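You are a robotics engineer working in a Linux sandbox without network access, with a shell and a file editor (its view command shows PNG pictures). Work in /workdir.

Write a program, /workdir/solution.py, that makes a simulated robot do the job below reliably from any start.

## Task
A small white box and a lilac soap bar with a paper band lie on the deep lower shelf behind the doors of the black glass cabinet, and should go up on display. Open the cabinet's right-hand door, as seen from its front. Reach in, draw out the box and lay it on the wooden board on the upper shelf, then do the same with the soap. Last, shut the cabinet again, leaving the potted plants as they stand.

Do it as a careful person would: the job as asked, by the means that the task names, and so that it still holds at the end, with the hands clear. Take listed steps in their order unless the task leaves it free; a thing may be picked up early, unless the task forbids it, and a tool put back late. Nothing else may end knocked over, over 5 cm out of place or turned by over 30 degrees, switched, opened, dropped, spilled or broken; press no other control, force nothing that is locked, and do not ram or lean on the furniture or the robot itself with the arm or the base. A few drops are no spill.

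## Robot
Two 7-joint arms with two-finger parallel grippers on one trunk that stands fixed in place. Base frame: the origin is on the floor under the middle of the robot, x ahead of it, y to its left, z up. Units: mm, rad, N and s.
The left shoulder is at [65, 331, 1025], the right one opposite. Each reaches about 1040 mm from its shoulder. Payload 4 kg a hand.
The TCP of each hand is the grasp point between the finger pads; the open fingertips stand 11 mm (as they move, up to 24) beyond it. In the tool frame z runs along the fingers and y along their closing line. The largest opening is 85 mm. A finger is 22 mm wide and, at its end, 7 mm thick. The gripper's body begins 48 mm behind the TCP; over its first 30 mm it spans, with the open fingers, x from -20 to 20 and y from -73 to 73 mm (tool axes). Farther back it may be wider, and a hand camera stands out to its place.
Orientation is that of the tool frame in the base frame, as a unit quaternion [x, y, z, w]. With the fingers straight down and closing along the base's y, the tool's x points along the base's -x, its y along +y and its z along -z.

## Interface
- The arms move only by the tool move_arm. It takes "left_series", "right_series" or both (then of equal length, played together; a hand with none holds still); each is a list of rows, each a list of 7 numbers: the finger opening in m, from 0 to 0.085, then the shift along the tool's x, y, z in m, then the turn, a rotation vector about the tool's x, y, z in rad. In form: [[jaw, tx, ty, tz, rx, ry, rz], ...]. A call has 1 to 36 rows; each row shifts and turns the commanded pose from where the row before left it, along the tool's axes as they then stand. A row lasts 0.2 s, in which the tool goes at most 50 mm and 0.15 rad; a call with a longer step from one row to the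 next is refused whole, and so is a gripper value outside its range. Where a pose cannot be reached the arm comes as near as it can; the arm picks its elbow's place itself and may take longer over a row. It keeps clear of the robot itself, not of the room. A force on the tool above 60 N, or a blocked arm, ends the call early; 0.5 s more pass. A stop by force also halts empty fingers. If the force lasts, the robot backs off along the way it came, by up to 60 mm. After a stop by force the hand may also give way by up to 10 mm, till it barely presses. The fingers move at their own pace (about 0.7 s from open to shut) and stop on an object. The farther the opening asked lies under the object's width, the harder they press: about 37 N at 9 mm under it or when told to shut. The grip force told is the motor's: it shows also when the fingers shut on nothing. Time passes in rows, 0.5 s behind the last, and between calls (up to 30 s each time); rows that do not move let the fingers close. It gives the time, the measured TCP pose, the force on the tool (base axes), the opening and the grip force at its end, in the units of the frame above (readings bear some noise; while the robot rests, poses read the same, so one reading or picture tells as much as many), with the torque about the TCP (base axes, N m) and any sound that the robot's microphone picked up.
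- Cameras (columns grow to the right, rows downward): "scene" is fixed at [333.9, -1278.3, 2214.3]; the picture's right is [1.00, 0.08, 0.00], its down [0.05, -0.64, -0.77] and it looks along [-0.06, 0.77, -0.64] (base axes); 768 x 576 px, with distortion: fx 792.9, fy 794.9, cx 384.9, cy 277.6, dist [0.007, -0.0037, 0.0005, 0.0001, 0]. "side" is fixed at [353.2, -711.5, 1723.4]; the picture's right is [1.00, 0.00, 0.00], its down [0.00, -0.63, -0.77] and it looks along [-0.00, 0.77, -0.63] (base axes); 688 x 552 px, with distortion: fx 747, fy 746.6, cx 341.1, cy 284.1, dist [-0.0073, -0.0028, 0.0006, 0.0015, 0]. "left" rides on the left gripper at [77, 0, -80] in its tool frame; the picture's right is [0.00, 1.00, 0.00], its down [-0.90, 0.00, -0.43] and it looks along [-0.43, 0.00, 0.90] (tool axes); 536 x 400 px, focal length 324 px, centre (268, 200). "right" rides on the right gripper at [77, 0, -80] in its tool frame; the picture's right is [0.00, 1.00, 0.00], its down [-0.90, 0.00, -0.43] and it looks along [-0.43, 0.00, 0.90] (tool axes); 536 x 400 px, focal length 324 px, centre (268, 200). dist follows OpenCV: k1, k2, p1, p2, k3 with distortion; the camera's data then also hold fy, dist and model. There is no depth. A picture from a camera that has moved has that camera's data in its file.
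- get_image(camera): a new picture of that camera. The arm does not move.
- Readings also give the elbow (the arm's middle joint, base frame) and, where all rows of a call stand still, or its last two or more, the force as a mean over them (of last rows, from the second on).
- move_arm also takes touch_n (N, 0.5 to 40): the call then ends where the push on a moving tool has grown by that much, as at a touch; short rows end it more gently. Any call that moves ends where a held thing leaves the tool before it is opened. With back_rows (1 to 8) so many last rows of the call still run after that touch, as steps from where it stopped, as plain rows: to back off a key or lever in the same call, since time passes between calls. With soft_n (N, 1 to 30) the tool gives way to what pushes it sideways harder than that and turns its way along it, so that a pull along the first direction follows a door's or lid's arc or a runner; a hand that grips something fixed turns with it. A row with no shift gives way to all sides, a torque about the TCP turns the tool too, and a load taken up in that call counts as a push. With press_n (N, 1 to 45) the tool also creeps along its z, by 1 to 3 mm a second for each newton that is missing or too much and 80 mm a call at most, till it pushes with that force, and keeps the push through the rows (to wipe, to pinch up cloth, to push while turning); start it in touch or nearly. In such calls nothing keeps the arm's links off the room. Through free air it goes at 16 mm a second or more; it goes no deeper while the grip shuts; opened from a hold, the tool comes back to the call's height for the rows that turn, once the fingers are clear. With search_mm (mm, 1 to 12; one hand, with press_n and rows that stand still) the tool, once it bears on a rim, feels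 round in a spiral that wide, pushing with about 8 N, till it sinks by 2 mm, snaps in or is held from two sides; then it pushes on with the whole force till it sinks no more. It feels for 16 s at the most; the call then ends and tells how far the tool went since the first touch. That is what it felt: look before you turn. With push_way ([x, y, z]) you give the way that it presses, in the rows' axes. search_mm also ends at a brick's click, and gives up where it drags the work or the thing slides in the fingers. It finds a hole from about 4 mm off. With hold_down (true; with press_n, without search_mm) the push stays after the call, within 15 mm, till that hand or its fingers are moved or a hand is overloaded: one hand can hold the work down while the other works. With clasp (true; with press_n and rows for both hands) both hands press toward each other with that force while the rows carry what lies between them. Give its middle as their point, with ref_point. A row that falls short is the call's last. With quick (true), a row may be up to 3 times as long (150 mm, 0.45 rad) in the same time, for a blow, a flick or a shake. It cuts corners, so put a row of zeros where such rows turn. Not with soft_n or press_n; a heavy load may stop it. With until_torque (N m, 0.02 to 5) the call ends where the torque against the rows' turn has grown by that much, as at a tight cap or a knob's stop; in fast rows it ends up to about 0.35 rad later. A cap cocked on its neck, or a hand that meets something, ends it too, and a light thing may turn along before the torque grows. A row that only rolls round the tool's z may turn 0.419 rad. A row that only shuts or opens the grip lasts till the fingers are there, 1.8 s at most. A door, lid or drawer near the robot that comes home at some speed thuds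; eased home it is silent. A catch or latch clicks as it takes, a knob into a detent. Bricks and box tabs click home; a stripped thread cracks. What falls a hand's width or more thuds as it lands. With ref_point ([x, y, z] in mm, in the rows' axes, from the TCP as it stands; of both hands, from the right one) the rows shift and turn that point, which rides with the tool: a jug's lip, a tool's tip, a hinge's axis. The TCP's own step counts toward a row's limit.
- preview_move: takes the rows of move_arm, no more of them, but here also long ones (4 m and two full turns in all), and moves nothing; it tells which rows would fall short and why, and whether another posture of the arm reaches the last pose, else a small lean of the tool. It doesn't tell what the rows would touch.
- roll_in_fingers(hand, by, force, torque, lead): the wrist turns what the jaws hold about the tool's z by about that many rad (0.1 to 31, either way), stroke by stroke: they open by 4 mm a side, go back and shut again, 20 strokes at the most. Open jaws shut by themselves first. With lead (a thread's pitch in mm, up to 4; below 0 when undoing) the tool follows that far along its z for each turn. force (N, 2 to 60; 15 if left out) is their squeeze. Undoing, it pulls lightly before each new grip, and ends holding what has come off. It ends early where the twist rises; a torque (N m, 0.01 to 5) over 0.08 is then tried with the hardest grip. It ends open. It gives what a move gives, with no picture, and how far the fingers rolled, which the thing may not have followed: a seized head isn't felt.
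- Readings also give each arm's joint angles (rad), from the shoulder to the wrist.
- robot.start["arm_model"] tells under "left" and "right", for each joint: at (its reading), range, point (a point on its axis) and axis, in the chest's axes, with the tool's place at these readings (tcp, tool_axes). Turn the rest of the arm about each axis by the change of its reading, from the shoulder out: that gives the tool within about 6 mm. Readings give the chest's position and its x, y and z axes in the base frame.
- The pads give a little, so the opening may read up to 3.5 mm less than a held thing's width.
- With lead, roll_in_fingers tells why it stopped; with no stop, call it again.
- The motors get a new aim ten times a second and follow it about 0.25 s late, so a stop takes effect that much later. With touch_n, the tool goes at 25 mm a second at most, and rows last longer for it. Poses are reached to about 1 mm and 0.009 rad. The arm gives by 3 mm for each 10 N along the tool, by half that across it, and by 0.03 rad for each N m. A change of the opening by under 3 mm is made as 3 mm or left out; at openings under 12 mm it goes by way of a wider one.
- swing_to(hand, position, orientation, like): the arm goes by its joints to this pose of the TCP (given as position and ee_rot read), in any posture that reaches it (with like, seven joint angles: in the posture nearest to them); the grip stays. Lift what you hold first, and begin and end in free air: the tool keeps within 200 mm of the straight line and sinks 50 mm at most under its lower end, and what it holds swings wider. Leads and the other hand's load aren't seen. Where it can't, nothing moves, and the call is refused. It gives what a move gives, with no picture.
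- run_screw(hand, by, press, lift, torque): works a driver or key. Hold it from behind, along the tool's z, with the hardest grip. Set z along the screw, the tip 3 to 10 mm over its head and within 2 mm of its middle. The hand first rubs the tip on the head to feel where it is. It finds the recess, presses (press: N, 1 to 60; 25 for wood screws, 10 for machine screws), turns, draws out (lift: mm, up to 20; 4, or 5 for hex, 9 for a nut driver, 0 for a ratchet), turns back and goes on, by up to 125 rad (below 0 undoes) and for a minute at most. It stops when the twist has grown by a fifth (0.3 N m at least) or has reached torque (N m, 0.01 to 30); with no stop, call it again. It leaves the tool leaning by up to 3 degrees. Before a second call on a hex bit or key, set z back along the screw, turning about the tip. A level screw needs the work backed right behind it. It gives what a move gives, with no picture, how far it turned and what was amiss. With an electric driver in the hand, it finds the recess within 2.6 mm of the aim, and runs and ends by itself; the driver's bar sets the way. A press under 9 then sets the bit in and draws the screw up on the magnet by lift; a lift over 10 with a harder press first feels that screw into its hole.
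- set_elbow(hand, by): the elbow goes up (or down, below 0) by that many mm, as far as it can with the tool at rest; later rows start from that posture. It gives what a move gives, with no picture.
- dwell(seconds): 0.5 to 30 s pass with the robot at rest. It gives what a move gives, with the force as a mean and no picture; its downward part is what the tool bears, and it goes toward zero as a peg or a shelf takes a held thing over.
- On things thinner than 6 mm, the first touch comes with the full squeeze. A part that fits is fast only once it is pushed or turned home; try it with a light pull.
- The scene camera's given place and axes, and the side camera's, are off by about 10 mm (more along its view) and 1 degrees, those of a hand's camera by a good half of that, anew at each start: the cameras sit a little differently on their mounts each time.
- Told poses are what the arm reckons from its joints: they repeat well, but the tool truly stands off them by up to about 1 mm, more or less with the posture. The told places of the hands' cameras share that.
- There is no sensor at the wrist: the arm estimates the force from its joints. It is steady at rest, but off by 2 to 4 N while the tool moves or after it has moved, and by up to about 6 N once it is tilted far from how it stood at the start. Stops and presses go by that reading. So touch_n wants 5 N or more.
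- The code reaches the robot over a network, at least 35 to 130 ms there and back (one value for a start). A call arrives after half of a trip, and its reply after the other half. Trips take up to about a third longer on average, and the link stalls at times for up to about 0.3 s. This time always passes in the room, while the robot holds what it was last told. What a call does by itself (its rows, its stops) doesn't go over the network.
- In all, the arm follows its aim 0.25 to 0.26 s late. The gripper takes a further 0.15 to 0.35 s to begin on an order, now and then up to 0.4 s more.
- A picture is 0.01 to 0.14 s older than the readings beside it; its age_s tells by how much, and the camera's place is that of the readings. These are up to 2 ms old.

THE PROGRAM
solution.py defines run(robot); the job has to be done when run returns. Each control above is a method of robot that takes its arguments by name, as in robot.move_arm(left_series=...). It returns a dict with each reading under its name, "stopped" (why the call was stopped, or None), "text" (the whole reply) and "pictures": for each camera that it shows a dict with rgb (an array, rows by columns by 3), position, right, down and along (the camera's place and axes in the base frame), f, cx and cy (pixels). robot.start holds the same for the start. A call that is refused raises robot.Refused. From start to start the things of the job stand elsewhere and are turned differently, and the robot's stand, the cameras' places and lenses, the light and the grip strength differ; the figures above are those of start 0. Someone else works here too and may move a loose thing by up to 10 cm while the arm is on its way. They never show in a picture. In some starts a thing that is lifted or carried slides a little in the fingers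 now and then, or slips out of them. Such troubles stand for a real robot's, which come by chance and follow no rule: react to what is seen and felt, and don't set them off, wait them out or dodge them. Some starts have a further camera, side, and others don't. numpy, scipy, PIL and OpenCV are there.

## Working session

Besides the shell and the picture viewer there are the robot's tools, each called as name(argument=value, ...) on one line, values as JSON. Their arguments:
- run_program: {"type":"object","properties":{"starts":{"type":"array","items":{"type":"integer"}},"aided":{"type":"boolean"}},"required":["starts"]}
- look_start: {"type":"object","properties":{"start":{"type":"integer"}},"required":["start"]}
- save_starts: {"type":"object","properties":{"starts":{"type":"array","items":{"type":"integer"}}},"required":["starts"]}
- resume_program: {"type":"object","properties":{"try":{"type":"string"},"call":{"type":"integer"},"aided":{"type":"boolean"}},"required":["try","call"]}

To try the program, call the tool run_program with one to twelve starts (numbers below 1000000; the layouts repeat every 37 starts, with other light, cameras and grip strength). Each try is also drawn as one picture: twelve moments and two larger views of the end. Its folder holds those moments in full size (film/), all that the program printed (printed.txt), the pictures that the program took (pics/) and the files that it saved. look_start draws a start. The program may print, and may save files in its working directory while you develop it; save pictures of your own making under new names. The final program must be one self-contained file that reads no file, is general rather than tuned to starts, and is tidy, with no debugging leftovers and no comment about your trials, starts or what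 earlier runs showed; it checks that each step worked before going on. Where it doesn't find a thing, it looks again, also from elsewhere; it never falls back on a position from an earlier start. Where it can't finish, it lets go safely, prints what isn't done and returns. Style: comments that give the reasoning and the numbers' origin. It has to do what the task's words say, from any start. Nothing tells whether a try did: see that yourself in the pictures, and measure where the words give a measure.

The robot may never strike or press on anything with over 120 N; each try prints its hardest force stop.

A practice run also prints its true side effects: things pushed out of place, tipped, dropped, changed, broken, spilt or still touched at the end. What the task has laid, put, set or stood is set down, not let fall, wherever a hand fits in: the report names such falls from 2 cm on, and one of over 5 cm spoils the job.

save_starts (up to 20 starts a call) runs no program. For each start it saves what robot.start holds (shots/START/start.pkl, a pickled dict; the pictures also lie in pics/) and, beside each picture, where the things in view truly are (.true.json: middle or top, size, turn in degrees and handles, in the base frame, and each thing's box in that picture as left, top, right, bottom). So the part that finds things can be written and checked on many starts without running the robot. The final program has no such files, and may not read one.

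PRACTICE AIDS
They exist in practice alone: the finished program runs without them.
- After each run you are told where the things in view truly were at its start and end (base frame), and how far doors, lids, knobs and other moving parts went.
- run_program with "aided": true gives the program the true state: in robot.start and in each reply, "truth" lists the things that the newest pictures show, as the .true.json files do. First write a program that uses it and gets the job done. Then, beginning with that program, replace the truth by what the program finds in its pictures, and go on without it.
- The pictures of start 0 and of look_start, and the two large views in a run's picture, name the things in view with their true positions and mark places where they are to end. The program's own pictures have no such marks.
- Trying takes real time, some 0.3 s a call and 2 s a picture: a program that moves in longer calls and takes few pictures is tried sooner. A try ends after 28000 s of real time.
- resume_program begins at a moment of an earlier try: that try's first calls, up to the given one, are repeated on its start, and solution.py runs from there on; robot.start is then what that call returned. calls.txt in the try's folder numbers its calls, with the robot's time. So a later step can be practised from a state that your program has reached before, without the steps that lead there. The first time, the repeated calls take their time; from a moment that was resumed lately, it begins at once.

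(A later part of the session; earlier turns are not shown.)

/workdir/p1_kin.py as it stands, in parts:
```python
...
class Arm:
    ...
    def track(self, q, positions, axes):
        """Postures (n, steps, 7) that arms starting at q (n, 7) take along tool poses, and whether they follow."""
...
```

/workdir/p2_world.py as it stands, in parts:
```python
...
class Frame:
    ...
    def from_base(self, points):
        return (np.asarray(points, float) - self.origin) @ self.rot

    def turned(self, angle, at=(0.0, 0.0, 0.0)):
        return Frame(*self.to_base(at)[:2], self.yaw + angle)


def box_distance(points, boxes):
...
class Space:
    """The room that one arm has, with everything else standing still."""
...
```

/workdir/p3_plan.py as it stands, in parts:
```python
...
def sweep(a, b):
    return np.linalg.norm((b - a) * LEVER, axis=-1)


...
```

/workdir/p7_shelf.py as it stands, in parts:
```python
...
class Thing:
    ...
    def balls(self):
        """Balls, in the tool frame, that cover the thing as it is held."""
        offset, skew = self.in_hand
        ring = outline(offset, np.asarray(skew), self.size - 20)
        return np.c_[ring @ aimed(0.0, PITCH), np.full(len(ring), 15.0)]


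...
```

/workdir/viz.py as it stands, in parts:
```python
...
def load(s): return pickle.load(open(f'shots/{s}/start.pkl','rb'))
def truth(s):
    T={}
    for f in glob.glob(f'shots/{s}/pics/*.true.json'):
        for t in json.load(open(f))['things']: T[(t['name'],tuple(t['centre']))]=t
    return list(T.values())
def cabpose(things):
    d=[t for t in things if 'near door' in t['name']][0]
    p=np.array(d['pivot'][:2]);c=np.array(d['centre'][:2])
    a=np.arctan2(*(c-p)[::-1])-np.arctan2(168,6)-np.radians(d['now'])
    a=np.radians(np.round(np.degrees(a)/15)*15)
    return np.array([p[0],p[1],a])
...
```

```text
    k = self.travel(space, np.concatenate(goals), 300.0 * number / len(goals), margin)
  File "/workdir/p4_body.py", line 137, in travel
    if self.follow(space, *plan):
       ~~~~~~~~~~~^^^^^^^^^^^^^^
  File "/workdir/p4_body.py", line 113, in follow
    self.back_off(space, line)
    ~~~~~~~~~~~~~^^^^^^^^^^^^^
  File "/workdir/p4_body.py", line 95, in back_off
    self.send(arm.hand, *arm.pose(line[row::-1][:4]))
    ~~~~~~~~~^^^^^^^^^^^^^^^^^^^^^^^^^^^^^^^^^^^^^^^^
  File "/workdir/p4_body.py", line 44, in send
    self.now = self.robot.move_arm(**{hand + "_series": rows.tolist()}, **options)
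               ~~~~~~~~~~~~~~~~~~~^^^^^^^^^^^^^^^^^^^^^^^^^^^^^^^^^^^^^^^^^^^^^^^^
Refused: row 1 steps farther than a row can; nothing moved

start 1: the program ran to its end; ended at 173 s after 96 calls; force stops 0; side effects: none; picture: runs/021_start1/film.png
truly, at the start (base frame, mm): glass plant cabinet near door middle [549.0, 340.0, 1047.0], turned to 0.0 degrees (shut 0.0, open 105.0); tape refill box middle [721.0, 585.0, 756.0], turned -163.0 degrees; serving board middle [766.0, 504.0, 1056.0], turned 113.0 degrees; lavender soap middle [789.0, 483.0, 756.0], turned 116.0 degrees; glass plant cabinet far door middle [312.0, 577.0, 1047.0], turned to 0.0 degrees (shut 0.0, open 105.0); tiny pilea middle [454.0, 648.0, 1100.0], turned 0.0 degrees
truly, at the end (base frame, mm): glass plant cabinet near door middle [549.0, 340.0, 1047.0], turned to 0.0 degrees (shut 0.0, open 105.0); tape refill box middle [783.0, 468.0, 1076.0], turned -147.0 degrees; serving board middle [766.0, 504.0, 1056.0], turned 113.0 degrees; lavender soap middle [733.0, 551.0, 1076.0], turned 139.0 degrees; glass plant cabinet far door middle [312.0, 577.0, 1047.0], turned to -0.0 degrees (shut 0.0, open 105.0); tiny pilea middle [454.0, 648.0, 1100.0], turned 0.0 degrees; tiny fern middle [612.0, 626.0, 1105.0], turned 2.0 degrees; tiny pothos middle [558.0, 572.0, 795.0], turned 96.0 degrees; tiny fern middle [389.0, 753.0, 1107.0], turned -155.0 degrees
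truly, parts that move: glass plant cabinet near door turns from 0 (shut) to 105 (open) degrees: 0 at the start, 0 to 90.2 on the way, 0 at the end; glass plant cabinet far door turns from 0 (shut) to 105 (open) degrees: 0 at the start, 0 to 0 on the way, -0 at the end
2 open 80 
  path left share 1.0 rounds 43 cost 2598 t 68.4
   elbow -197 miss 20
  clamp 37.27272727272727 39.5 7.8
picked box 87.3
STOPPED stopped in row 7 (left hand): the held thing left the tool; the commanded pose is now the measured one [-0.9  0.7  2.4]
DROPPED at [105.925 209.586 796.7  ] t: 89.3
left_position: [590.7, 440.1, 796.7]
left_ee_rot: [0.781, 0.391, 0.435, -0.218]
left_ft_force: [-0.9, 0.7, 2.4]
left_ft_torque: [-0.25, -0.01, -0.27]
left_width: 38.1
left_grasp_force: 0.0
left_joint angles: [0.946, 1.281, 1.052, 2.075, -0.262, -0.101, -1.22]
left_elbow: [303.9, 7.1, 1140.0]
right_position: [454.1, -47.9, 1078.5]
right_ee_rot: [0.667, 0.584, 0.35, -0.301]
right_ft_force: [-1.1, -2.0, -0.9]
right_ft_torque: [0.05, -0.4, -0.06]
right_width: 8.0
right_grasp_force: 28.8
right_joint angles: [-0.195, 0.262, -0.344, 1.922, -1.07, 0.991, 1.95]
right_elbow: [164.1, -355.9, 1432.1]
left joints allow a turn about the tool's z of: [6.283, -3.142]
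chest position: [-0.1, -0.1, 1024.7]
chest axes: [[1.0, 0.0, 0.0], [0.0, 1.0, 0.0], [0.0, 0.0, 1.0]]
stopped in row 7 (left hand): the held thing left the tool; the commanded pose is now the measured one
  plans [48]
  grasp box [172. 202. 756.] -1 heading -0 skew -1 along -10 open 74 
  clamp 37.27272727272727 39.5 9.5
picked box 98.9
  lay at [ 260.   93. 1076.] -12.0 cost 76.0
STOPPED stopped in row 5 (left hand): the force on the tool changed by as much as was asked; the commanded pose now lies on the row's line, as far along as the tool got [0.2 1.2 0.8]
  down [0.2 1.2 0.8] [ 251.518   95.106 1092.7  ]
laid box [ 261.63    93.338 1076.   ] -11.999999999999991 112.7
  plans [75]
  grasp soap [276. 100. 756.] 71 heading -19 skew 0 along -9 open 85 across
  clamp 68.36363636363636 74.9 27.7
picked soap 126.8
  lay at [ 284.  187. 1076.] 94.0 cost 52.0
STOPPED stopped in row 5 (left hand): the force on the tool changed by as much as was asked; the commanded pose now lies on the row's line, as far along as the tool got [0.  1.4 2.1]
  down [0.  1.4 2.1] [ 275.842  185.333 1101.6  ]
laid soap [ 284.964  187.383 1076.   ] -86.0 142.3
make way 160
  path left share 1.0 rounds 35 cost 1480 t 145.1
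door 66.8 [-2.  -0.3  2.9] 8.0 [ 0.   0.2 -0.4] {}
door 43.6 [-2.2 -2.   2.6] 8.0 [ 0.   0.2 -0.4] {}
door 23.3 [-3.2 -0.7  3.2] 8.0 [ 0.   0.2 -0.4] {}
door 3.0 [-2.3  0.8  1.2] 8.0 [ 0.   0.2 -0.4] {}
door 0.8 [-0.2  0.6  3.3] 8.0 [ 0.   0.2 -0.4] {}
door -1.0 [-7.4 -0.3  3.2] 8.0 [ 0.   0.2 -0.3] {'heard': 'click'}

start 24: the program crashed; ended at 318 s after 207 calls; force stops 0; side effects: soap tipped; soap on the floor; cabinet near door is still touched; soap was dropped, not set down; picture: runs/021_start24/film.png
truly, at the start (base frame, mm): glass plant cabinet near door middle [549.0, 199.0, 1047.0], turned to 0.0 degrees (shut 0.0, open 105.0); tape refill box middle [732.0, 462.0, 756.0], turned -156.0 degrees; serving board middle [745.0, 276.0, 1056.0], turned -121.0 degrees; lavender soap middle [791.0, 381.0, 756.0], turned -133.0 degrees; glass plant cabinet far door middle [312.0, 436.0, 1047.0], turned to 0.0 degrees (shut 0.0, open 105.0); tiny pilea middle [430.0, 509.0, 1100.0], turned 0.0 degrees; tiny fern middle [587.0, 487.0, 1105.0], turned 2.0 degrees; tiny fern middle [364.0, 613.0, 1107.0], turned -155.0 degrees; tiny pothos middle [533.0, 432.0, 795.0], turned 96.0 degrees
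truly, at the end (base frame, mm): 
truly, parts that move: glass plant cabinet near door turns from 0 (shut) to 105 (open) degrees: 0 at the start, 0 to 90.2 on the way, 90.2 at the end; glass plant cabinet far door turns from 0 (shut) to 105 (open) degrees: 0 at the start, 0 to 0 on the way, -0 at the end
756.] 76 spread 52.0
  path left share 1.0 rounds 6 cost 474 t 177.8
   pressing [-1.6  2.   0.3]
   now [-49.497 151.321 756.   ] 57.000000000000014
  plans [None, 242]
  drag soap [-49. 151. 756.] 57 to [ -1. 152. 756.] 85 spread 51.0
  path left share 1.0 rounds 1 cost 389 t 192.5
   pressing [-0.5  0.9  0.7]
   now [-49.497 151.321 756.   ] 57.000000000000014
  plans [None, 235]
  drag soap [-49. 151. 756.] 57 to [-17. 152. 756.] 76 spread 52.0
  path left share 1.0 rounds 1 cost 390 t 207.3
   pressing [-0.4  0.8  1.6]
   now [-49.497 151.321 756.   ] 57.000000000000014
  plans [None, 284]
  plans [153]
  grasp soap [-49. 151. 756.] 57 heading -25 skew -8 along -13 open 85 across
  path left share 1.0 rounds 5 cost 437 t 219.9
  clamp 60.75757575757575 61.1 0.0
  plans [145]
  grasp soap [-49. 151. 756.] 57 heading -24 skew -9 along -12 open 85 across
  clamp 60.72727272727272 61.1 0.0
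  plans [146]
  grasp soap [-49. 151. 756.] 57 heading -24 skew -9 along -12 open 85 across
  clamp 60.666666666666664 61.1 0.1
  plans [146]
  grasp soap [-49. 151. 756.] 57 heading -24 skew -9 along -12 open 85 across
  clamp 60.666666666666664 61.1 0.2
  plans [146]
  grasp soap [-49. 151. 756.] 57 heading -24 skew -9 along -12 open 85 across
  clamp 60.666666666666664 61.1 0.0
  plans [146]
  grasp soap [-49. 151. 756.] 57 heading -24 skew -9 along -12 open 85 across
  clamp 60.72727272727272 61.1 0.0
  plans [146]
  grasp soap [-49. 151. 756.] 57 heading -24 skew -9 along -12 open 85 across
  clamp 60.696969696969695 61.1 0.1
  plans [146]
  grasp soap [-49. 151. 756.] 57 heading -24 skew -9 along -12 open 85 across
  clamp 60.666666666666664 61.1 0.1
  plans [146]
  grasp soap [-49. 151. 756.] 57 heading -24 skew -9 along -12 open 85 across
  clamp 60.666666666666664 61.1 0.0
Traceback (most recent call last):
  File "solution.py", line 5, in run
    try: c.job()
         ~~~~~^^
  File "/workdir/p7_shelf.py", line 351, in job
    self.put_on_show(hand, thing)
    ~~~~~~~~~~~~~~~~^^^^^^^^^^^^^
  File "/workdir/p7_shelf.py", line 334, in put_on_show
    self.pick(hand, thing)
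    ~~~~~~~~~^^^^^^^^^^^^^
  File "/workdir/p7_shelf.py", line 261, in pick
    raise Stuck(f"the {thing.name} could not be gripped")
p4_body.Stuck: the soap could not be gripped

start 9: the program ran to its end; ended at 179 s after 95 calls; force stops 0; side effects: none; picture: runs/021_start9/film.png
truly, at the start (base frame, mm): glass plant cabinet near door middle [514.0, 163.0, 1047.0], turned to 0.0 degrees (shut 0.0, open 105.0); tape refill box middle [679.0, 387.0, 756.0], turned -72.0 degrees; serving board middle [670.0, 306.0, 1056.0], turned 127.0 degrees; lavender soap middle [784.0, 322.0, 756.0], turned 4.0 degrees; tiny pothos middle [501.0, 400.0, 795.0], turned 96.0 degrees
truly, at the end (base frame, mm): glass plant cabinet near door middle [514.0, 163.0, 1047.0], turned to -0.0 degrees (shut 0.0, open 105.0); tape refill box middle [701.0, 261.0, 1076.0], turned -135.0 degrees; serving board middle [670.0, 306.0, 1056.0], turned 127.0 degrees; lavender soap middle [648.0, 347.0, 1076.0], turned 59.0 degrees; glass plant cabinet far door middle [277.0, 400.0, 1047.0], turned to 0.0 degrees (shut 0.0, open 105.0); tiny pilea middle [398.0, 477.0, 1100.0], turned 0.0 degrees; tiny fern middle [555.0, 455.0, 1105.0], turned 2.0 degrees; tiny pothos middle [501.0, 400.0, 795.0], turned 96.0 degrees; tiny fern middle [332.0, 581.0, 1107.0], turned -155.0 degrees
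truly, parts that move: glass plant cabinet near door turns from 0 (shut) to 105 (open) degrees: 0 at the start, 0 to 90.2 on the way, -0 at the end; glass plant cabinet far door turns from 0 (shut) to 105 (open) degrees: 0 at the start, 0 to 0 on the way, 0 at the end
coverage {'left': np.int64(175), 'right': np.int64(70)}
  path right share 1.0 rounds 5 cost 1425 t 0.0
make way 19
  path left share 1.0 rounds 1 cost 1200 t 0.0
way 90.0 [ 0.96  -1.    -0.799]
handle 8.1 [3.1 0.5 0.1]
door 4.0 [ 2.7 -1.9  0. ] 8.1 [0. 0. 0.] {}
door 27.7 [ 2.2 -1.3 -1. ] 8.1 [0. 0. 0.] {}
door 48.5 [ 2.  -2.5  1.6] 8.1 [0. 0. 0.] {}
door 69.2 [ 2.8 -3.9 -1.5] 8.1 [0. 0. 0.] {}
door 90.0 [ 0.6 -3.9  0.1] 8.1 [ 0.  -0.1  0. ] {}
  path left share 1.0 rounds 18 cost 2148 t 39.5
  plans [None, 274]
  drag box [281. 210. 756.] 63 to [155. 125. 756.] 6 spread 29.0
  path left share 1.0 rounds 27 cost 1402 t 58.9
   elbow -44 miss 16
   pressing [-0.1  0.9  4.4]
   now [156.271 126.572 756.   ] 15.999999999999996
  plans [None, 213]
  drag box [156. 127. 756.] 16 to [175. 135. 756.] 6 spread 25.0
  path left share 1.0 rounds 24 cost 1212 t 80.9
   elbow -14 miss 20
   pressing [ 3.2 -1.6  3.9]
   now [173.948 134.35  756.   ] 7.999999999999986
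  plans [56]
  grasp box [174. 134. 756.] 8 heading 6 skew 2 along -8 open 74 
  path left share 1.0 rounds 0 cost 676 t 94.0
  clamp 37.303030303030305 39.6 6.1
picked box 104.6
  lay at [ 207.  104. 1076.] 0.0 cost 76.0
STOPPED stopped in row 5 (left hand): the force on the tool changed by as much as was asked; the commanded pose now lies on the row's line, as far along as the tool got [ 2.2 -1.5  0.6]
  down [ 2.2 -1.5  0.6] [ 199.616  104.44  1089.1  ]
laid box [ 207.182  105.359 1076.   ] 0.0 119.7
  plans [69]
  grasp soap [309.  90. 756.] -41 heading -42 skew 1 along -6 open 76 
  path left share 1.0 rounds 18 cost 1079 t 125.2
  clamp 43.36363636363636 50.1 27.8
picked soap 141.6
  lay at [ 227.  202. 1076.] 13.0 cost 38.0
  down [ 2.9 -2.1  0. ] [ 221.819  201.172 1087.4  ]
laid soap [ 230.517  203.647 1076.   ] 14.000000000000007 156.8
make way 20
  path left share 1.0 rounds 1 cost 541 t 159.2
door 66.8 [-1.2 -3.7  0.1] 8.1 [ 0.  -0.3  0. ] {}
door 43.6 [-1.4 -0.1  1.3] 8.1 [ 0.  -0.4  0. ] {}
door 23.3 [-0.4  4.2  0. ] 8.1 [ 0.  -0.4  0. ] {}
door 3.0 [ 0.   3.4 -0.7] 8.1 [ 0.  -0.2  0. ] {}
door 0.8 [ 0.8  2.9 -0.9] 8.1 [ 0.  -0.1  0. ] {}
door -1.0 [-5.1  2.4  1.2] 8.1 [ 0.  -0.1  0. ] {'heard': 'click'}

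start 5: the program ran to its end; ended at 198 s after 101 calls; force stops 0; side effects: none; picture: runs/021_start5/film.png
truly, at the start (base frame, mm): glass plant cabinet near door middle [529.0, -48.0, 1047.0], turned to 0.0 degrees (shut 0.0, open 105.0); tape refill box middle [784.0, 19.0, 756.0], turned -50.0 degrees; serving board middle [739.0, -56.0, 1056.0], turned -146.0 degrees; lavender soap middle [785.0, -100.0, 756.0], turned 73.0 degrees; glass plant cabinet far door middle [529.0, 288.0, 1047.0], turned to 0.0 degrees (shut 0.0, open 105.0); tiny pilea middle [657.0, 256.0, 1100.0], turned -45.0 degrees; tiny fern middle [683.0, 376.0, 1107.0], turned 160.0 degrees
truly, at the end (base frame, mm): glass plant cabinet near door middle [529.0, -48.0, 1047.0], turned to 0.0 degrees (shut 0.0, open 105.0); tape refill box middle [774.0, -31.0, 1076.0], turned -11.0 degrees; serving board middle [739.0, -56.0, 1056.0], turned -146.0 degrees; lavender soap middle [702.0, -92.0, 1076.0], turned 89.0 degrees; glass plant cabinet far door middle [529.0, 288.0, 1047.0], turned to 0.0 degrees (shut 0.0, open 105.0); tiny pilea middle [657.0, 256.0, 1100.0], turned -45.0 degrees; tiny fern middle [752.0, 130.0, 1105.0], turned -43.0 degrees; tiny pothos middle [675.0, 129.0, 795.0], turned 51.0 degrees; tiny fern middle [683.0, 376.0, 1107.0], turned 160.0 degrees
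truly, parts that move: glass plant cabinet near door turns from 0 (shut) to 105 (open) degrees: 0 at the start, 0 to 90 on the way, 0 at the end; glass plant cabinet far door turns from 0 (shut) to 105 (open) degrees: 0 at the start, 0 to 0 on the way, 0 at the end
coverage {'left': np.int64(162), 'right': np.int64(57)}
  path right share 1.0 rounds 3 cost 1543 t 0.0
way 90.0 [ 0.785 -1.    -0.058]
handle 8.1 [ 0.6 -3.6 -0.9]
door 4.0 [-0.5 -3.3 -1.2] 8.1 [ 0.  -0.1  0. ] {}
door 27.7 [-0.1 -3.9 -1.2] 8.1 [ 0.  -0.1  0. ] {}
door 48.5 [-0.4 -4.9 -1.1] 8.1 [ 0.  -0.3  0. ] {}
door 69.2 [ 1.3 -4.4  0.2] 8.1 [ 0.  -0.6  0. ] {}
door 90.0 [ 1.4 -1.9 -7.4] 8.1 [ 0.  -0.8  0. ] {}
  path left share 1.0 rounds 5 cost 1673 t 31.4
  path left share 1.0 rounds 36 cost 1380 t 44.8
  plans [None, None, 483]
  drag box [261. 235. 756.] -50 to [278. 227. 756.] -22 spread 43.0
   pressing [-0.2  1.2  4.2]
   now [275. 226. 756.] -28.0
  plans [None, 251]
  drag box [275. 226. 756.] -28 to [160. 162. 756.] -27 spread 27.0
  path left share 1.0 rounds 0 cost 570 t 73.6
   pressing [-0.1  2.7  4. ]
   now [158. 161. 756.] -27.0
  plans [59]
  grasp box [158. 161. 756.] -27 heading -26 skew -1 along -8 open 70 
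  path left share 1.0 rounds 53 cost 2681 t 85.8
   elbow -97 miss 9
   elbow -22 miss 11
  clamp 34.1030303030303 39.2 19.2
picked box 105.5
  path left share 1.0 rounds 5 cost 1037 t 105.5
   rows 21 miss 85 [-0.01 -0.1  -0.09  0.    0.01  0.05  0.12] [ 1.59  1.64  1.48  2.24  0.44 -1.49 -1.58]
  path left share 1.0 rounds 20 cost 1070 t 111.0
   elbow -42 miss 9
  lay at [ 251.  185. 1076.] -11.0 cost 96.0
  down [-1.3  0.9  3.3] [ 243.2  186.3 1087.5]
laid box [ 251.  185. 1076.] -11.000000000000004 125.6
  path left share 1.0 rounds 34 cost 3468 t 125.6
   elbow 55 miss 12
   elbow 20 miss 9
  plans [76]
  grasp soap [262. 116. 756.] 73 heading -17 skew 0 along -9 open 85 across
  clamp 68.36363636363636 74.7 23.6
picked soap 154.8
  lay at [ 179.  124. 1076.] 89.0 cost 42.0
  down [-1.6  1.6  0. ] [ 169.9  123.1 1087.9]
laid soap [ 179.  124. 1076.] 89.00000000000001 169.4
make way 397
  path left share 1.0 rounds 18 cost 1183 t 171.6
door 66.8 [-1.2 -4.5 -3. ] 8.1 [ 0.  -0.8 -0.7] {}
door 43.6 [-1.9 -3.3 -1.1] 8.1 [ 0.  -1.  -0.7] {}
door 23.3 [-1.7 -4.5 -1. ] 8.1 [ 0.  -1.  -0.7] {}
door 3.0 [-1.8 -1.9  0. ] 8.1 [ 0.  -1.3 -0.7] {}
door 0.8 [-0.7 -2.4 -1.8] 8.1 [ 0.  -1.3 -0.7] {}
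door -1.0 [-7.2 -7.  -0.7] 8.1 [ 0.  -1.3 -0.7] {'heard': 'click'}

start 8: the program ran to its end; ended at 255 s after 109 calls; force stops 0; side effects: none; picture: runs/021_start8/film.png
truly, at the start (base frame, mm): glass plant cabinet near door middle [529.0, 152.0, 1047.0], turned to 0.0 degrees (shut 0.0, open 105.0); tape refill box middle [814.0, 197.0, 756.0], turned -92.0 degrees; serving board middle [767.0, 144.0, 1056.0], turned 158.0 degrees; lavender soap middle [829.0, 80.0, 756.0], turned -160.0 degrees; glass plant cabinet far door middle [529.0, 488.0, 1047.0], turned to 0.0 degrees (shut 0.0, open 105.0); tiny pilea middle [698.0, 456.0, 1100.0], turned -45.0 degrees
truly, at the end (base frame, mm): glass plant cabinet near door middle [529.0, 152.0, 1047.0], turned to 0.0 degrees (shut 0.0, open 105.0); tape refill box middle [818.0, 140.0, 1076.0], turned -175.0 degrees; serving board middle [767.0, 144.0, 1056.0], turned 158.0 degrees; lavender soap middle [707.0, 144.0, 1076.0], turned 155.0 degrees; glass plant cabinet far door middle [529.0, 488.0, 1047.0], turned to 0.0 degrees (shut 0.0, open 105.0); tiny pilea middle [698.0, 456.0, 1100.0], turned -45.0 degrees; tiny fern middle [793.0, 330.0, 1105.0], turned -43.0 degrees; tiny pothos middle [717.0, 329.0, 795.0], turned 51.0 degrees; tiny fern middle [725.0, 576.0, 1107.0], turned 160.0 degrees
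truly, parts that move: glass plant cabinet near door turns from 0 (shut) to 105 (open) degrees: 0 at the start, 0 to 90 on the way, 0 at the end; glass plant cabinet far door turns from 0 (shut) to 105 (open) degrees: 0 at the start, 0 to 0 on the way, 0 at the end
re 1.0 goals 3 ends [41. 16. 16. 16.]
  path left share 0.7 rounds 94 cost 4340 t 63.5
   elbow -24 miss 24
   pressing [-1.4  1.3  2.6]
   now [170.  97. 756.] 31.000000000000007
  plans [None, 231]
  drag box [170.  97. 756.] 31 to [161. 149. 756.] 9 spread 26.0
  path left share 1.0 rounds 0 cost 442 t 108.9
   pressing [ 0.3 -2.1  3.5]
   now [159. 149. 756.] 16.999999999999986
  plans [84]
  grasp box [159. 149. 756.] 17 heading 11 skew 6 along -9 open 74 
  path left share 1.0 rounds 0 cost 476 t 121.2
  clamp 37.27272727272727 39.6 6.8
picked box 131.7
  path left share 1.0 rounds 46 cost 2282 t 131.7
   elbow -41 miss 29
  lay at [ 294.  156. 1076.] 5.0 cost 85.0
STOPPED stopped in row 5 (left hand): the force on the tool changed by as much as was asked; the commanded pose now lies on the row's line, as far along as the tool got [-0.4  0.1  1.3]
  down [-0.4  0.1  1.3] [ 285.7  156.1 1092.2]
laid box [ 295.  156. 1076.] 4.999999999999995 153.2
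  no path left share 1.0 goals 263 ends [ 7. 26. 42. 43. 43. 43.]
  path left share 0.7 rounds 81 cost 1613 t 153.2
  plans [None, 223]
  drag soap [306.  96. 756.] 20 to [287. 123. 756.] 5 spread 34.0
  path left share 1.0 rounds 24 cost 1348 t 172.3
   elbow 42 miss 13
   pressing [0.7 0.9 2.7]
   now [285. 123. 756.] 9.99999999999999
  plans [68]
  grasp soap [285. 123. 756.] 10 heading 6 skew 4 along -9 open 83 
  clamp 43.39393939393939 50.0 25.6
picked soap 196.2
  no path left share 1.0 goals 963 ends [10. 64. 64. 64. 64. 55.]
  path left share 0.7 rounds 144 cost 4496 t 196.2
   elbow -106 miss 11
   elbow -27 miss 6
  lay at [ 183.  159. 1076.] -25.0 cost 39.0
STOPPED stopped in row 5 (left hand): the force on the tool changed by as much as was asked; the commanded pose now lies on the row's line, as far along as the tool got [-0.7  0.   0.2]
  down [-0.7  0.   0.2] [ 174.9  163.2 1090.5]
laid soap [ 184.  160. 1076.] -24.99999999999997 231.1
make way 372
  path left share 1.0 rounds 3 cost 612 t 234.4
door 66.8 [-2.  -0.9  2.9] 7.6 [ 0.  -0.2  0.2] {}
door 43.6 [-2.  -1.1  2.3] 7.6 [ 0.  -0.2  0.2] {}
door 23.3 [-1.4 -1.9  5.8] 7.6 [ 0.  -0.2  0.2] {}
door 3.0 [-0.4 -3.3  3.4] 8.0 [ 0.  -0.2  0.6] {}
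door 0.8 [ 3.2 -0.7  4.1] 7.6 [ 0.  -0.2  0.6] {'heard': 'click'}
STOPPED stopped in row 4 (right hand): the force on the tool changed by as much as was asked; the commanded pose now lies on the row's line, as far along as the tool got [-1.4 -1.4  3.6]
door -1.0 [-1.4 -1.4  3.6] 7.6 [ 0.  -0.2  0.8] {}

start 28: the program ran to its end; ended at 161 s after 90 calls; force stops 0; side effects: none; picture: runs/021_start28/film.png
truly, at the start (base frame, mm): glass plant cabinet near door middle [549.0, 128.0, 1047.0], turned to 0.0 degrees (shut 0.0, open 105.0); tape refill box middle [683.0, 329.0, 756.0], turned 7.0 degrees; serving board middle [658.0, 208.0, 1056.0], turned 29.0 degrees; lavender soap middle [796.0, 260.0, 756.0], turned -122.0 degrees; tiny pothos middle [545.0, 373.0, 795.0], turned 96.0 degrees; tiny fern middle [522.0, 527.0, 799.0], turned -4.0 degrees
truly, at the end (base frame, mm): glass plant cabinet near door middle [549.0, 128.0, 1047.0], turned to -0.0 degrees (shut 0.0, open 105.0); tape refill box middle [722.0, 197.0, 1076.0], turned 31.0 degrees; serving board middle [658.0, 208.0, 1056.0], turned 29.0 degrees; lavender soap middle [631.0, 227.0, 1076.0], turned -150.0 degrees; glass plant cabinet far door middle [312.0, 365.0, 1047.0], turned to 0.0 degrees (shut 0.0, open 105.0); tiny pilea middle [441.0, 450.0, 1100.0], turned 0.0 degrees; tiny fern middle [598.0, 428.0, 1105.0], turned 3.0 degrees; tiny pothos middle [545.0, 373.0, 795.0], turned 96.0 degrees; tiny fern middle [375.0, 554.0, 1107.0], turned -155.0 degrees
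truly, parts that move: glass plant cabinet near door turns from 0 (shut) to 105 (open) degrees: 0 at the start, 0 to 90.6 on the way, -0 at the end; glass plant cabinet far door turns from 0 (shut) to 105 (open) degrees: 0 at the start, 0 to 0 on the way, 0 at the end
coverage {'left': np.int64(174), 'right': np.int64(112)}
  path right share 1.0 rounds 3 cost 1193 t 0.0
make way 13
  path left share 1.0 rounds 42 cost 2011 t 0.0
   elbow -36 miss 15
way 90.0 [ 0.611  1.    -1.116]
handle 7.9 [ 0.4 -2.1  0.1]
door 4.0 [-1.1 -0.1  1. ] 7.9 [0. 0. 0.] {}
door 27.7 [-2.   0.3 -2. ] 7.9 [0. 0. 0.] {}
door 48.5 [-1.3  3.5 -4.9] 7.9 [0. 0. 0.] {}
door 69.2 [-1.  9. -3.] 7.9 [ 0.   0.1 -0.3] {}
door 90.0 [-0.6  5.3 -2.1] 7.9 [ 0.   1.  -0.3] {}
  path left share 1.0 rounds 15 cost 2007 t 41.4
  plans [None, 225]
  drag box [243. 216. 756.] -38 to [205. 166. 756.] -21 spread 27.0
   pressing [-2.7  1.3  4.1]
   now [204.354 167.584 756.   ] -22.000000000000007
  plans [56]
  grasp box [204. 168. 756.] -22 heading -22 skew -0 along -8 open 70 
  path left share 1.0 rounds 0 cost 569 t 72.1
  clamp 37.27272727272727 39.6 10.3
picked box 82.0
  lay at [ 177.   94. 1076.] -14.0 cost 106.0
  down [-0.7  1.2  3.7] [ 168.079   96.379 1088.2  ]
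laid box [ 176.777   94.752 1076.   ] -13.999999999999995 98.5
  plans [None, 207]
  drag soap [274.  87. 756.] 13 to [268. 117. 756.] -1 spread 33.0
   pressing [-3.8  2.   5.1]
   now [267.286 115.966 756.   ] 2.9999999999999916
  plans [52]
  grasp soap [267. 116. 756.] 3 heading 3 skew 0 along -10 open 81 
  clamp 43.39393939393939 49.9 39.5
picked soap 124.4
  lay at [ 134.  180. 1076.] -16.0 cost 40.0
STOPPED stopped in row 5 (left hand): the force on the tool changed by as much as was asked; the commanded pose now lies on the row's line, as far along as the tool got [-2.2  1.4  2.5]
  down [-2.2  1.4  2.5] [ 123.39   183.494 1087.8  ]
laid soap [ 133.643  180.312 1076.   ] -15.000000000000009 138.4
make way 22
  path left share 1.0 rounds 5 cost 766 t 139.8
door 66.8 [-4.7  0.1  5.1] 7.9 [ 0.   1.3 -0.3] {}
door 43.6 [-2.3 -1.2  4.9] 7.9 [0.  1.3 0. ] {}
door 23.3 [-2.5 -1.1  6.4] 7.9 [0.  1.3 0.3] {}
door 3.0 [-2.5  1.3  5.1] 7.9 [0.  1.3 0.8] {}
door 0.8 [-1.  -0.4  4.1] 7.9 [0.  1.3 1.1] {}
door -1.0 [-7.  -2.7  5. ] 7.9 [0.  1.3 1.3] {'heard': 'click'}
```

```bash
cd /workdir && grep -v "^\(left\|right\)_\|^chest" runs/021_start24/printed.txt | cut -c1-170 | head -60; echo; cat runs/021_start34/printed.txt | cut -c1-190 | head -30
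```

```text
coverage {'left': np.int64(173), 'right': np.int64(52)}
duck left 17.13601897628564 [12.195 19.919 24.803 25.994]
  path right share 1.0 rounds 2 cost 1194 t 2.2
make way 53
  path left share 1.0 rounds 0 cost 269 t 2.2
way 90.0 [ 0.611  1.    -0.695]
handle 8.1 [2.1 1.1 1.2]
door 4.0 [ 0.3 -1.4  0.6] 8.1 [0. 0. 0.] {}
door 27.7 [ 1.5 -0.4  0.1] 8.1 [0. 0. 0.] {}
door 48.5 [0.7 0.7 1.1] 8.1 [0. 0. 0.] {}
door 69.2 [1.5 0.1 1.8] 8.1 [0. 0. 0.] {}
door 90.0 [ 1.1  1.8 -0.3] 8.1 [0. 0. 0.] {}
  path left share 1.0 rounds 0 cost 1081 t 31.1
  path left share 1.0 rounds 36 cost 2435 t 38.2
  plans [None, 243]
  drag box [321. 225. 756.] -21 to [243. 205. 756.] -1 spread 23.0
  path left share 1.0 rounds 73 cost 3260 t 58.1
   elbow -109 miss 8
   elbow -13 miss 604
  no path left share 1.0 goals 32 ends [ 3. 16. 16. 16. 16. 16.]
  path left share 0.7 rounds 76 cost 3160 t 74.9
   elbow -57 miss 19
   elbow -93 miss 18
   pressing [-0.3  3.   5.6]
   now [241.831 203.647 756.   ] -2.9999999999999916
  plans [56]
  grasp box [242. 204. 756.] -3 heading -2 skew -1 along -9 open 78 
  clamp 34.1030303030303 39.1 15.7
picked box 113.8
  lay at [ 248.  103. 1076.] -29.0 cost 88.0
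  down [1.2 2.4 3.5] [ 239.921  107.268 1087.4  ]
laid box [ 248.194  101.116 1076.   ] -29.000000000000004 129.8
  plans [53]
  grasp soap [305. 126. 756.] 2 heading 2 skew 0 along -11 open 82 
  clamp 40.16363636363636 49.9 29.2
picked soap 146.7
STOPPED stopped in row 11 (left hand): the held thing left the tool; the commanded pose is now the measured one [-1.2  1.3  1.5]
DROPPED at [-29.769 143.331 819.4  ] t: 150.1
left joints allow a turn about the tool's z of: [2.618, -4.363]
stops so far: 1
stopped in row 11 (left hand): the held thing left the tool; the commanded pose is now the measured one
  plans [47]
  grasp soap [ 64. 129. 756.] 3 heading 3 skew 0 along -10 open 77 
  clamp 40.13333333333333 49.9 28.8
picked soap 161.9
STOPPED stopped in row 4 (left hand): the held thing left the tool; the commanded pose is now the measured one [0.3 1.7 0.4]
DROPPED at [-26.729 162.352 816.8  ] t: 163.6
left joints allow a turn about the tool's z of: [2.618, -4.363]
stops so far: 1
stopped in row 4 (left hand): the held thing left the tool; the commanded pose is now the measured one
  plans [None, 242]
  drag soap [-49. 151. 756.] 57 to [ 17. 168. 756.] 77 spread 51.0
   pressing [-0.9  1.6  0.7]
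   now [-49.497 151.321 756.   ] 57.000000000000014
  plans [None, 242]
  drag soap [-49. 151. 756.] 57 to [  7. 176. 756.] 76 spread 52.0
  path left share 1.0 rounds 6 cost 474 t 177.8
   pressing [-1.6  2.   0.3]
   now [-49.497 151.321 756.   ] 57.000000000000014
  plans [None, 242]

coverage {'left': np.int64(31), 'right': np.int64(170)}
duck left 103.73120259254142 [30. 29. 28. 27.]
  path right share 1.0 rounds 20 cost 2444 t 2.7
make way 79
  path left share 1.0 rounds 0 cost 148 t 2.7
   rows 24 miss 89 [ 0.12 -0.01  0.12  0.01 -0.01  0.    0.  ] [-1.09  0.02 -0.56  1.97 -0.55  1.23 -0.5 ]
  path right share 1.0 rounds 9 cost 955 t 16.6
way 84.99999999999999 [ 0.96  -1.    -0.702]
handle 7.9 [ 1.1 -3.3 -2.4]
door 4.0 [ 1.1 -0.8 -2. ] 7.9 [ 0. -0.  0.] {}
door 25.0 [ 1.8 -0.3 -2.2] 7.9 [ 0. -0.  0.] {}
door 46.0 [ 0.5  1.7 -5.5] 7.9 [ 0. -0.  0.] {}
door 67.0 [ 2.9  3.3 -1.8] 7.9 [ 0.  -0.  -0.4] {}
door 85.0 [ 1.9  3.6 -1.6] 7.9 [ 0.   0.  -0.4] {}
  path right share 1.0 rounds 27 cost 2197 t 44.5
  no path right share 1.0 goals 232 ends [43. 43. 43. 33. 12. 23.]
  no path right share 0.7 goals 232 ends [43. 43. 43. 33. 12. 23.]
  no path right share 0.7 goals 232 ends [43. 43. 43. 33. 12. 23.]
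  path right share 0.5 rounds 60 cost 2314 t 56.1
STOPPED stopped in row 3 (right hand): the arm was blocked; the commanded pose is now the measured one [-2.3 -0.3 -1.5]
  path right share 1.0 rounds 35 cost 1064 t 87.9
STOPPED stopped in row 23 (right hand): the force on the tool passed its limit at 70 N (the readings are from after the stop); the commanded pose is now the measured one [-2.1 -2.6 -1.4]
  path right share 1.0 rounds 72 cost 501 t 102.1
STOPPED stopped in row 24 (right hand): the force on the tool passed its limit at 77 N (the readings are from after the stop); the commanded pose is now the measured one [-0.1 -3.5 -3. ]
Traceback (most recent call last):
  File "solution.py", line 5, in run
```

View /workdir/runs/021_start34/film.png

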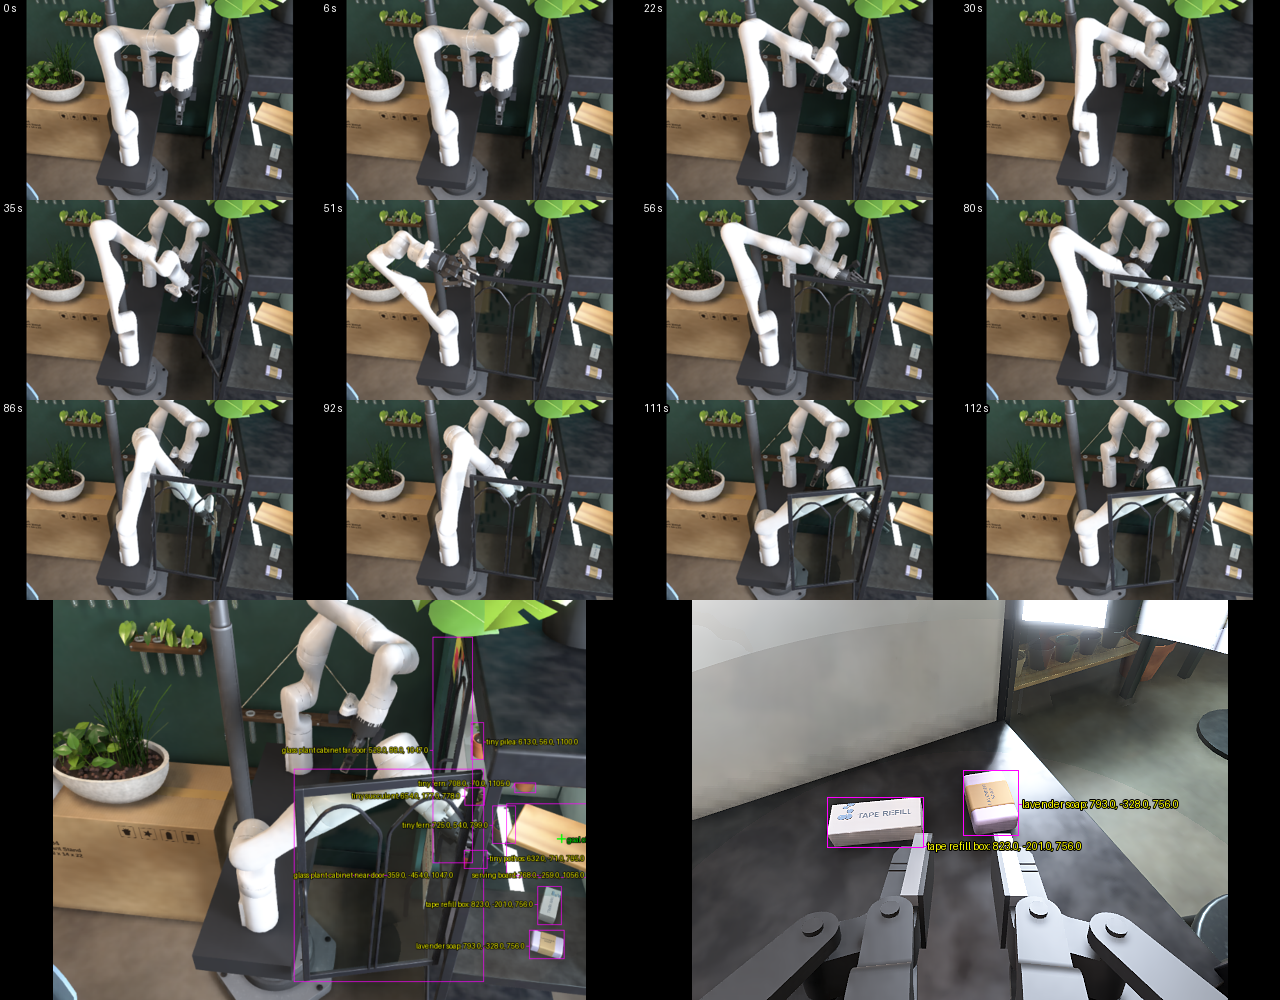

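```bash
cd /workdir && export OMP_NUM_THREADS=1 && cat tmp/where.py; cat > tmp/w34.py <<'E'
import sys;sys.path.insert(0,'/workdir')
import pickle,viz
from p7_shelf import *
run=sys.argv[1];k=int(run.split('start')[1]);door=np.radians(float(sys.argv[2]))
log=pickle.load(open(f'runs/{run}/log.pkl','rb'));st=viz.load(k);cab=Frame(*viz.cabpose(viz.truth(k)))
for i,(h,b,P,A,a,stop,pose) in enumerate(log):
    if i<int(sys.argv[3]): continue
    arm=Arm(st,h);path,f=arm.track(b[None],P,A)
    sp=Space(arm,[],(np.zeros((1,3)),np.zeros(1)),24.)
    def rooms(q):
        at,r=arm.balls(q,sp.hand);o={}
        for n,fr,bs in (('cab',cab,CABINET),('fh',cab,FAR_HANDLE),('door',cab.turned(door),DOOR),('nh',cab.turned(door),NEAR_HANDLE)):
            d=box_distance(fr.from_base(at),bs)-r;o[n]=(round(float(d.min())),int(d.min(axis=0).argmin()))
        return o
    print(i,h,len(P),'end',a.round(2),cab.from_base(pose[0]).round(),'plan-end',round(sweep(a,path[0,-1])),rooms(a[None]),(stop or '')[:30])
E
python3 tmp/w34.py 021_start34 85 12 | cut -c1-230
```

```text
import sys;sys.path.insert(0,'/workdir')
from fake import *
import re
run=sys.argv[1];k=int(re.search(r'start(\d+)',run).group(1))%37
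L=pickle.load(open(f'runs/{run}/log.pkl','rb'));c=FakeAided(Fake(k),k)
for e in L:
    if e[5] and 'as much as' not in e[5]:
        print(e[0],e[5],e[4]);at,r=c.balls(e[0],e[4]);X=np.c_[c.cabinet.from_base(at),r].round().astype(int)
        print(X[5:42].tolist())
12 right 7 end [-1.05 -0.46 -0.76  2.13 -0.94  1.26 -1.65] [-171.  272. 1081.] plan-end 5 {'cab': (152, 42), 'fh': (126, 42), 'door': (39, 9), 'nh': (89, 6)} 
13 right 7 end [-0.94 -0.49 -0.26  2.24 -0.72  1.52 -1.31] [-259.  194. 1081.] plan-end 3 {'cab': (265, 42), 'fh': (241, 42), 'door': (-30, 10), 'nh': (38, 40)} 
14 right 7 end [-0.92 -0.31  0.15  2.18 -0.44  1.65 -0.9 ] [-315.   89. 1081.] plan-end 7 {'cab': (280, 48), 'fh': (350, 42), 'door': (-36, 30), 'nh': (-3, 32)} 
15 right 6 end [-0.95 -0.06  0.34  1.98 -0.33  1.72 -0.6 ] [-330.  -13. 1081.] plan-end 5 {'cab': (289, 48), 'fh': (435, 42), 'door': (12, 49), 'nh': (1, 43)} 
16 right 4 end [-1.    0.04  0.41  1.89 -0.3   1.76 -0.48] [-345.  -55. 1082.] plan-end 3 {'cab': (311, 48), 'fh': (435, 6), 'door': (57, 49), 'nh': (30, 49)} 
17 right 24 end [-0.45 -0.97  0.29  1.9  -0.22  0.74 -0.31] [-310.  -81. 1422.] plan-end 12 {'cab': (282, 42), 'fh': (437, 6), 'door': (50, 35), 'nh': (96, 6)} 
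18 right 23 end [-0.86 -0.51 -0.97  2.13 -0.24  0.23 -0.2 ] [ -25.  201. 1180.] plan-end 11 {'cab': (66, 33), 'fh': (114, 47), 'door': (80, 6), 'nh': (91, 6)} 
19 right 5 end [-0.67 -0.57 -0.54  2.27 -0.37  0.36 -0.18] [ -91.   91. 1153.] plan-end 22 {'cab': (102, 51), 'fh': (215, 48), 'door': (19, 55), 'nh': (93, 6)} 
20 right 5 end [-0.68 -0.64 -0.53  2.24 -0.35  0.4  -0.18] [ -98.   96. 1182.] plan-end 10 {'cab': (110, 51), 'fh': (222, 48), 'door': (24, 55), 'nh': (93, 6)} 
21 right 5 end [-0.55 -0.65 -0.55  2.22 -0.21  0.6  -0.03] [-136.  134. 1140.] plan-end 8 {'cab': (155, 33), 'fh': (197, 47), 'door': (53, 55), 'nh': (95, 6)} 
22 right 5 end [-0.12 -0.12 -0.35  2.28 -0.37  0.11  0.26] [ -32.  203. 1069.] plan-end 12 {'cab': (50, 51), 'fh': (101, 47), 'door': (45, 22), 'nh': (91, 5)} 
23 right 5 end [ 0.06 -0.14 -0.28  2.38 -0.62  0.38  0.29] [-153.  267.  989.] plan-end 16 {'cab': (127, 33), 'fh': (108, 33), 'door': (55, 22), 'nh': (87, 5)} 
24 right 5 end [ 0.15 -0.16 -0.26  2.46 -0.79  0.63  0.3 ] [-270.  310.  961.] plan-end 4 {'cab': (187, 33), 'fh': (159, 33), 'door': (60, 23), 'nh': (85, 5)} 
25 right 5 end [ 0.14 -0.03 -0.28  2.42 -0.78  0.45  0.27] [-211.  302.  944.] plan-end 4 {'cab': (143, 33), 'fh': (117, 33), 'door': (51, 20), 'nh': (85, 5)} 
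26 right 5 end [ 0.26  0.26 -0.15  2.31 -0.65 -0.02  0.13] [-55. 266. 908.] plan-end 11 {'cab': (53, 33), 'fh': (55, 48), 'door': (18, 16), 'nh': (65, 12)} 
27 right 5 end [ 0.32  0.29 -0.1   2.31 -0.66 -0.08  0.13] [-39. 261. 905.] plan-end 206 {'cab': (44, 33), 'fh': (51, 48), 'door': (19, 16), 'nh': (64, 12)} stopped in row 3 (right hand):
28 right 2 end [ 0.3   0.26 -0.11  2.31 -0.64 -0.01  0.12] [-54. 266. 908.] plan-end 28 {'cab': (53, 33), 'fh': (55, 48), 'door': (21, 16), 'nh': (66, 12)} 
29 right 5 end [ 0.39  0.19 -0.19  2.3  -0.58  0.07  0.18] [-103.  340.  934.] plan-end 5 {'cab': (45, 33), 'fh': (19, 33), 'door': (36, 16), 'nh': (72, 12)} 
30 right 5 end [ 0.43  0.21 -0.26  2.29 -0.48  0.1   0.28] [-136.  376.  927.] plan-end 6 {'cab': (75, 33), 'fh': (46, 33), 'door': (36, 16), 'nh': (71, 12)} 
31 right 5 end [ 0.42  0.26 -0.14  2.28 -0.52 -0.05  0.22] [-62. 336. 929.] plan-end 22 {'cab': (16, 33), 'fh': (-1, 33), 'door': (30, 16), 'nh': (68, 12)} 
32 right 5 end [ 0.49  0.3   0.04  2.26 -0.61 -0.17  0.19] [  3. 279. 936.] plan-end 12 {'cab': (9, 33), 'fh': (18, 48), 'door': (34, 16), 'nh': (66, 12)} 
33 right 24 end [ 0.55  0.67 -0.08  2.12 -0.79 -1.    0.37] [132. 280. 959.] plan-end 197 {'cab': (-17, 34), 'fh': (4, 40), 'door': (39, 13), 'nh': (57, 12)} stopped in row 23 (right hand)
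34 right 4 end [ 0.43  0.42 -0.14  2.22 -0.71 -0.6   0.43] [ 72. 289. 969.] plan-end 35 {'cab': (-5, 48), 'fh': (4, 48), 'door': (29, 15), 'nh': (59, 12)} 
35 right 24 end [-0.    0.88 -0.96  2.02 -1.16 -1.55  0.7 ] [107. 195. 949.] plan-end 581 {'cab': (-19, 33), 'fh': (33, 27), 'door': (-21, 13), 'nh': (-5, 13)} stopped in row 24 (right hand)
```

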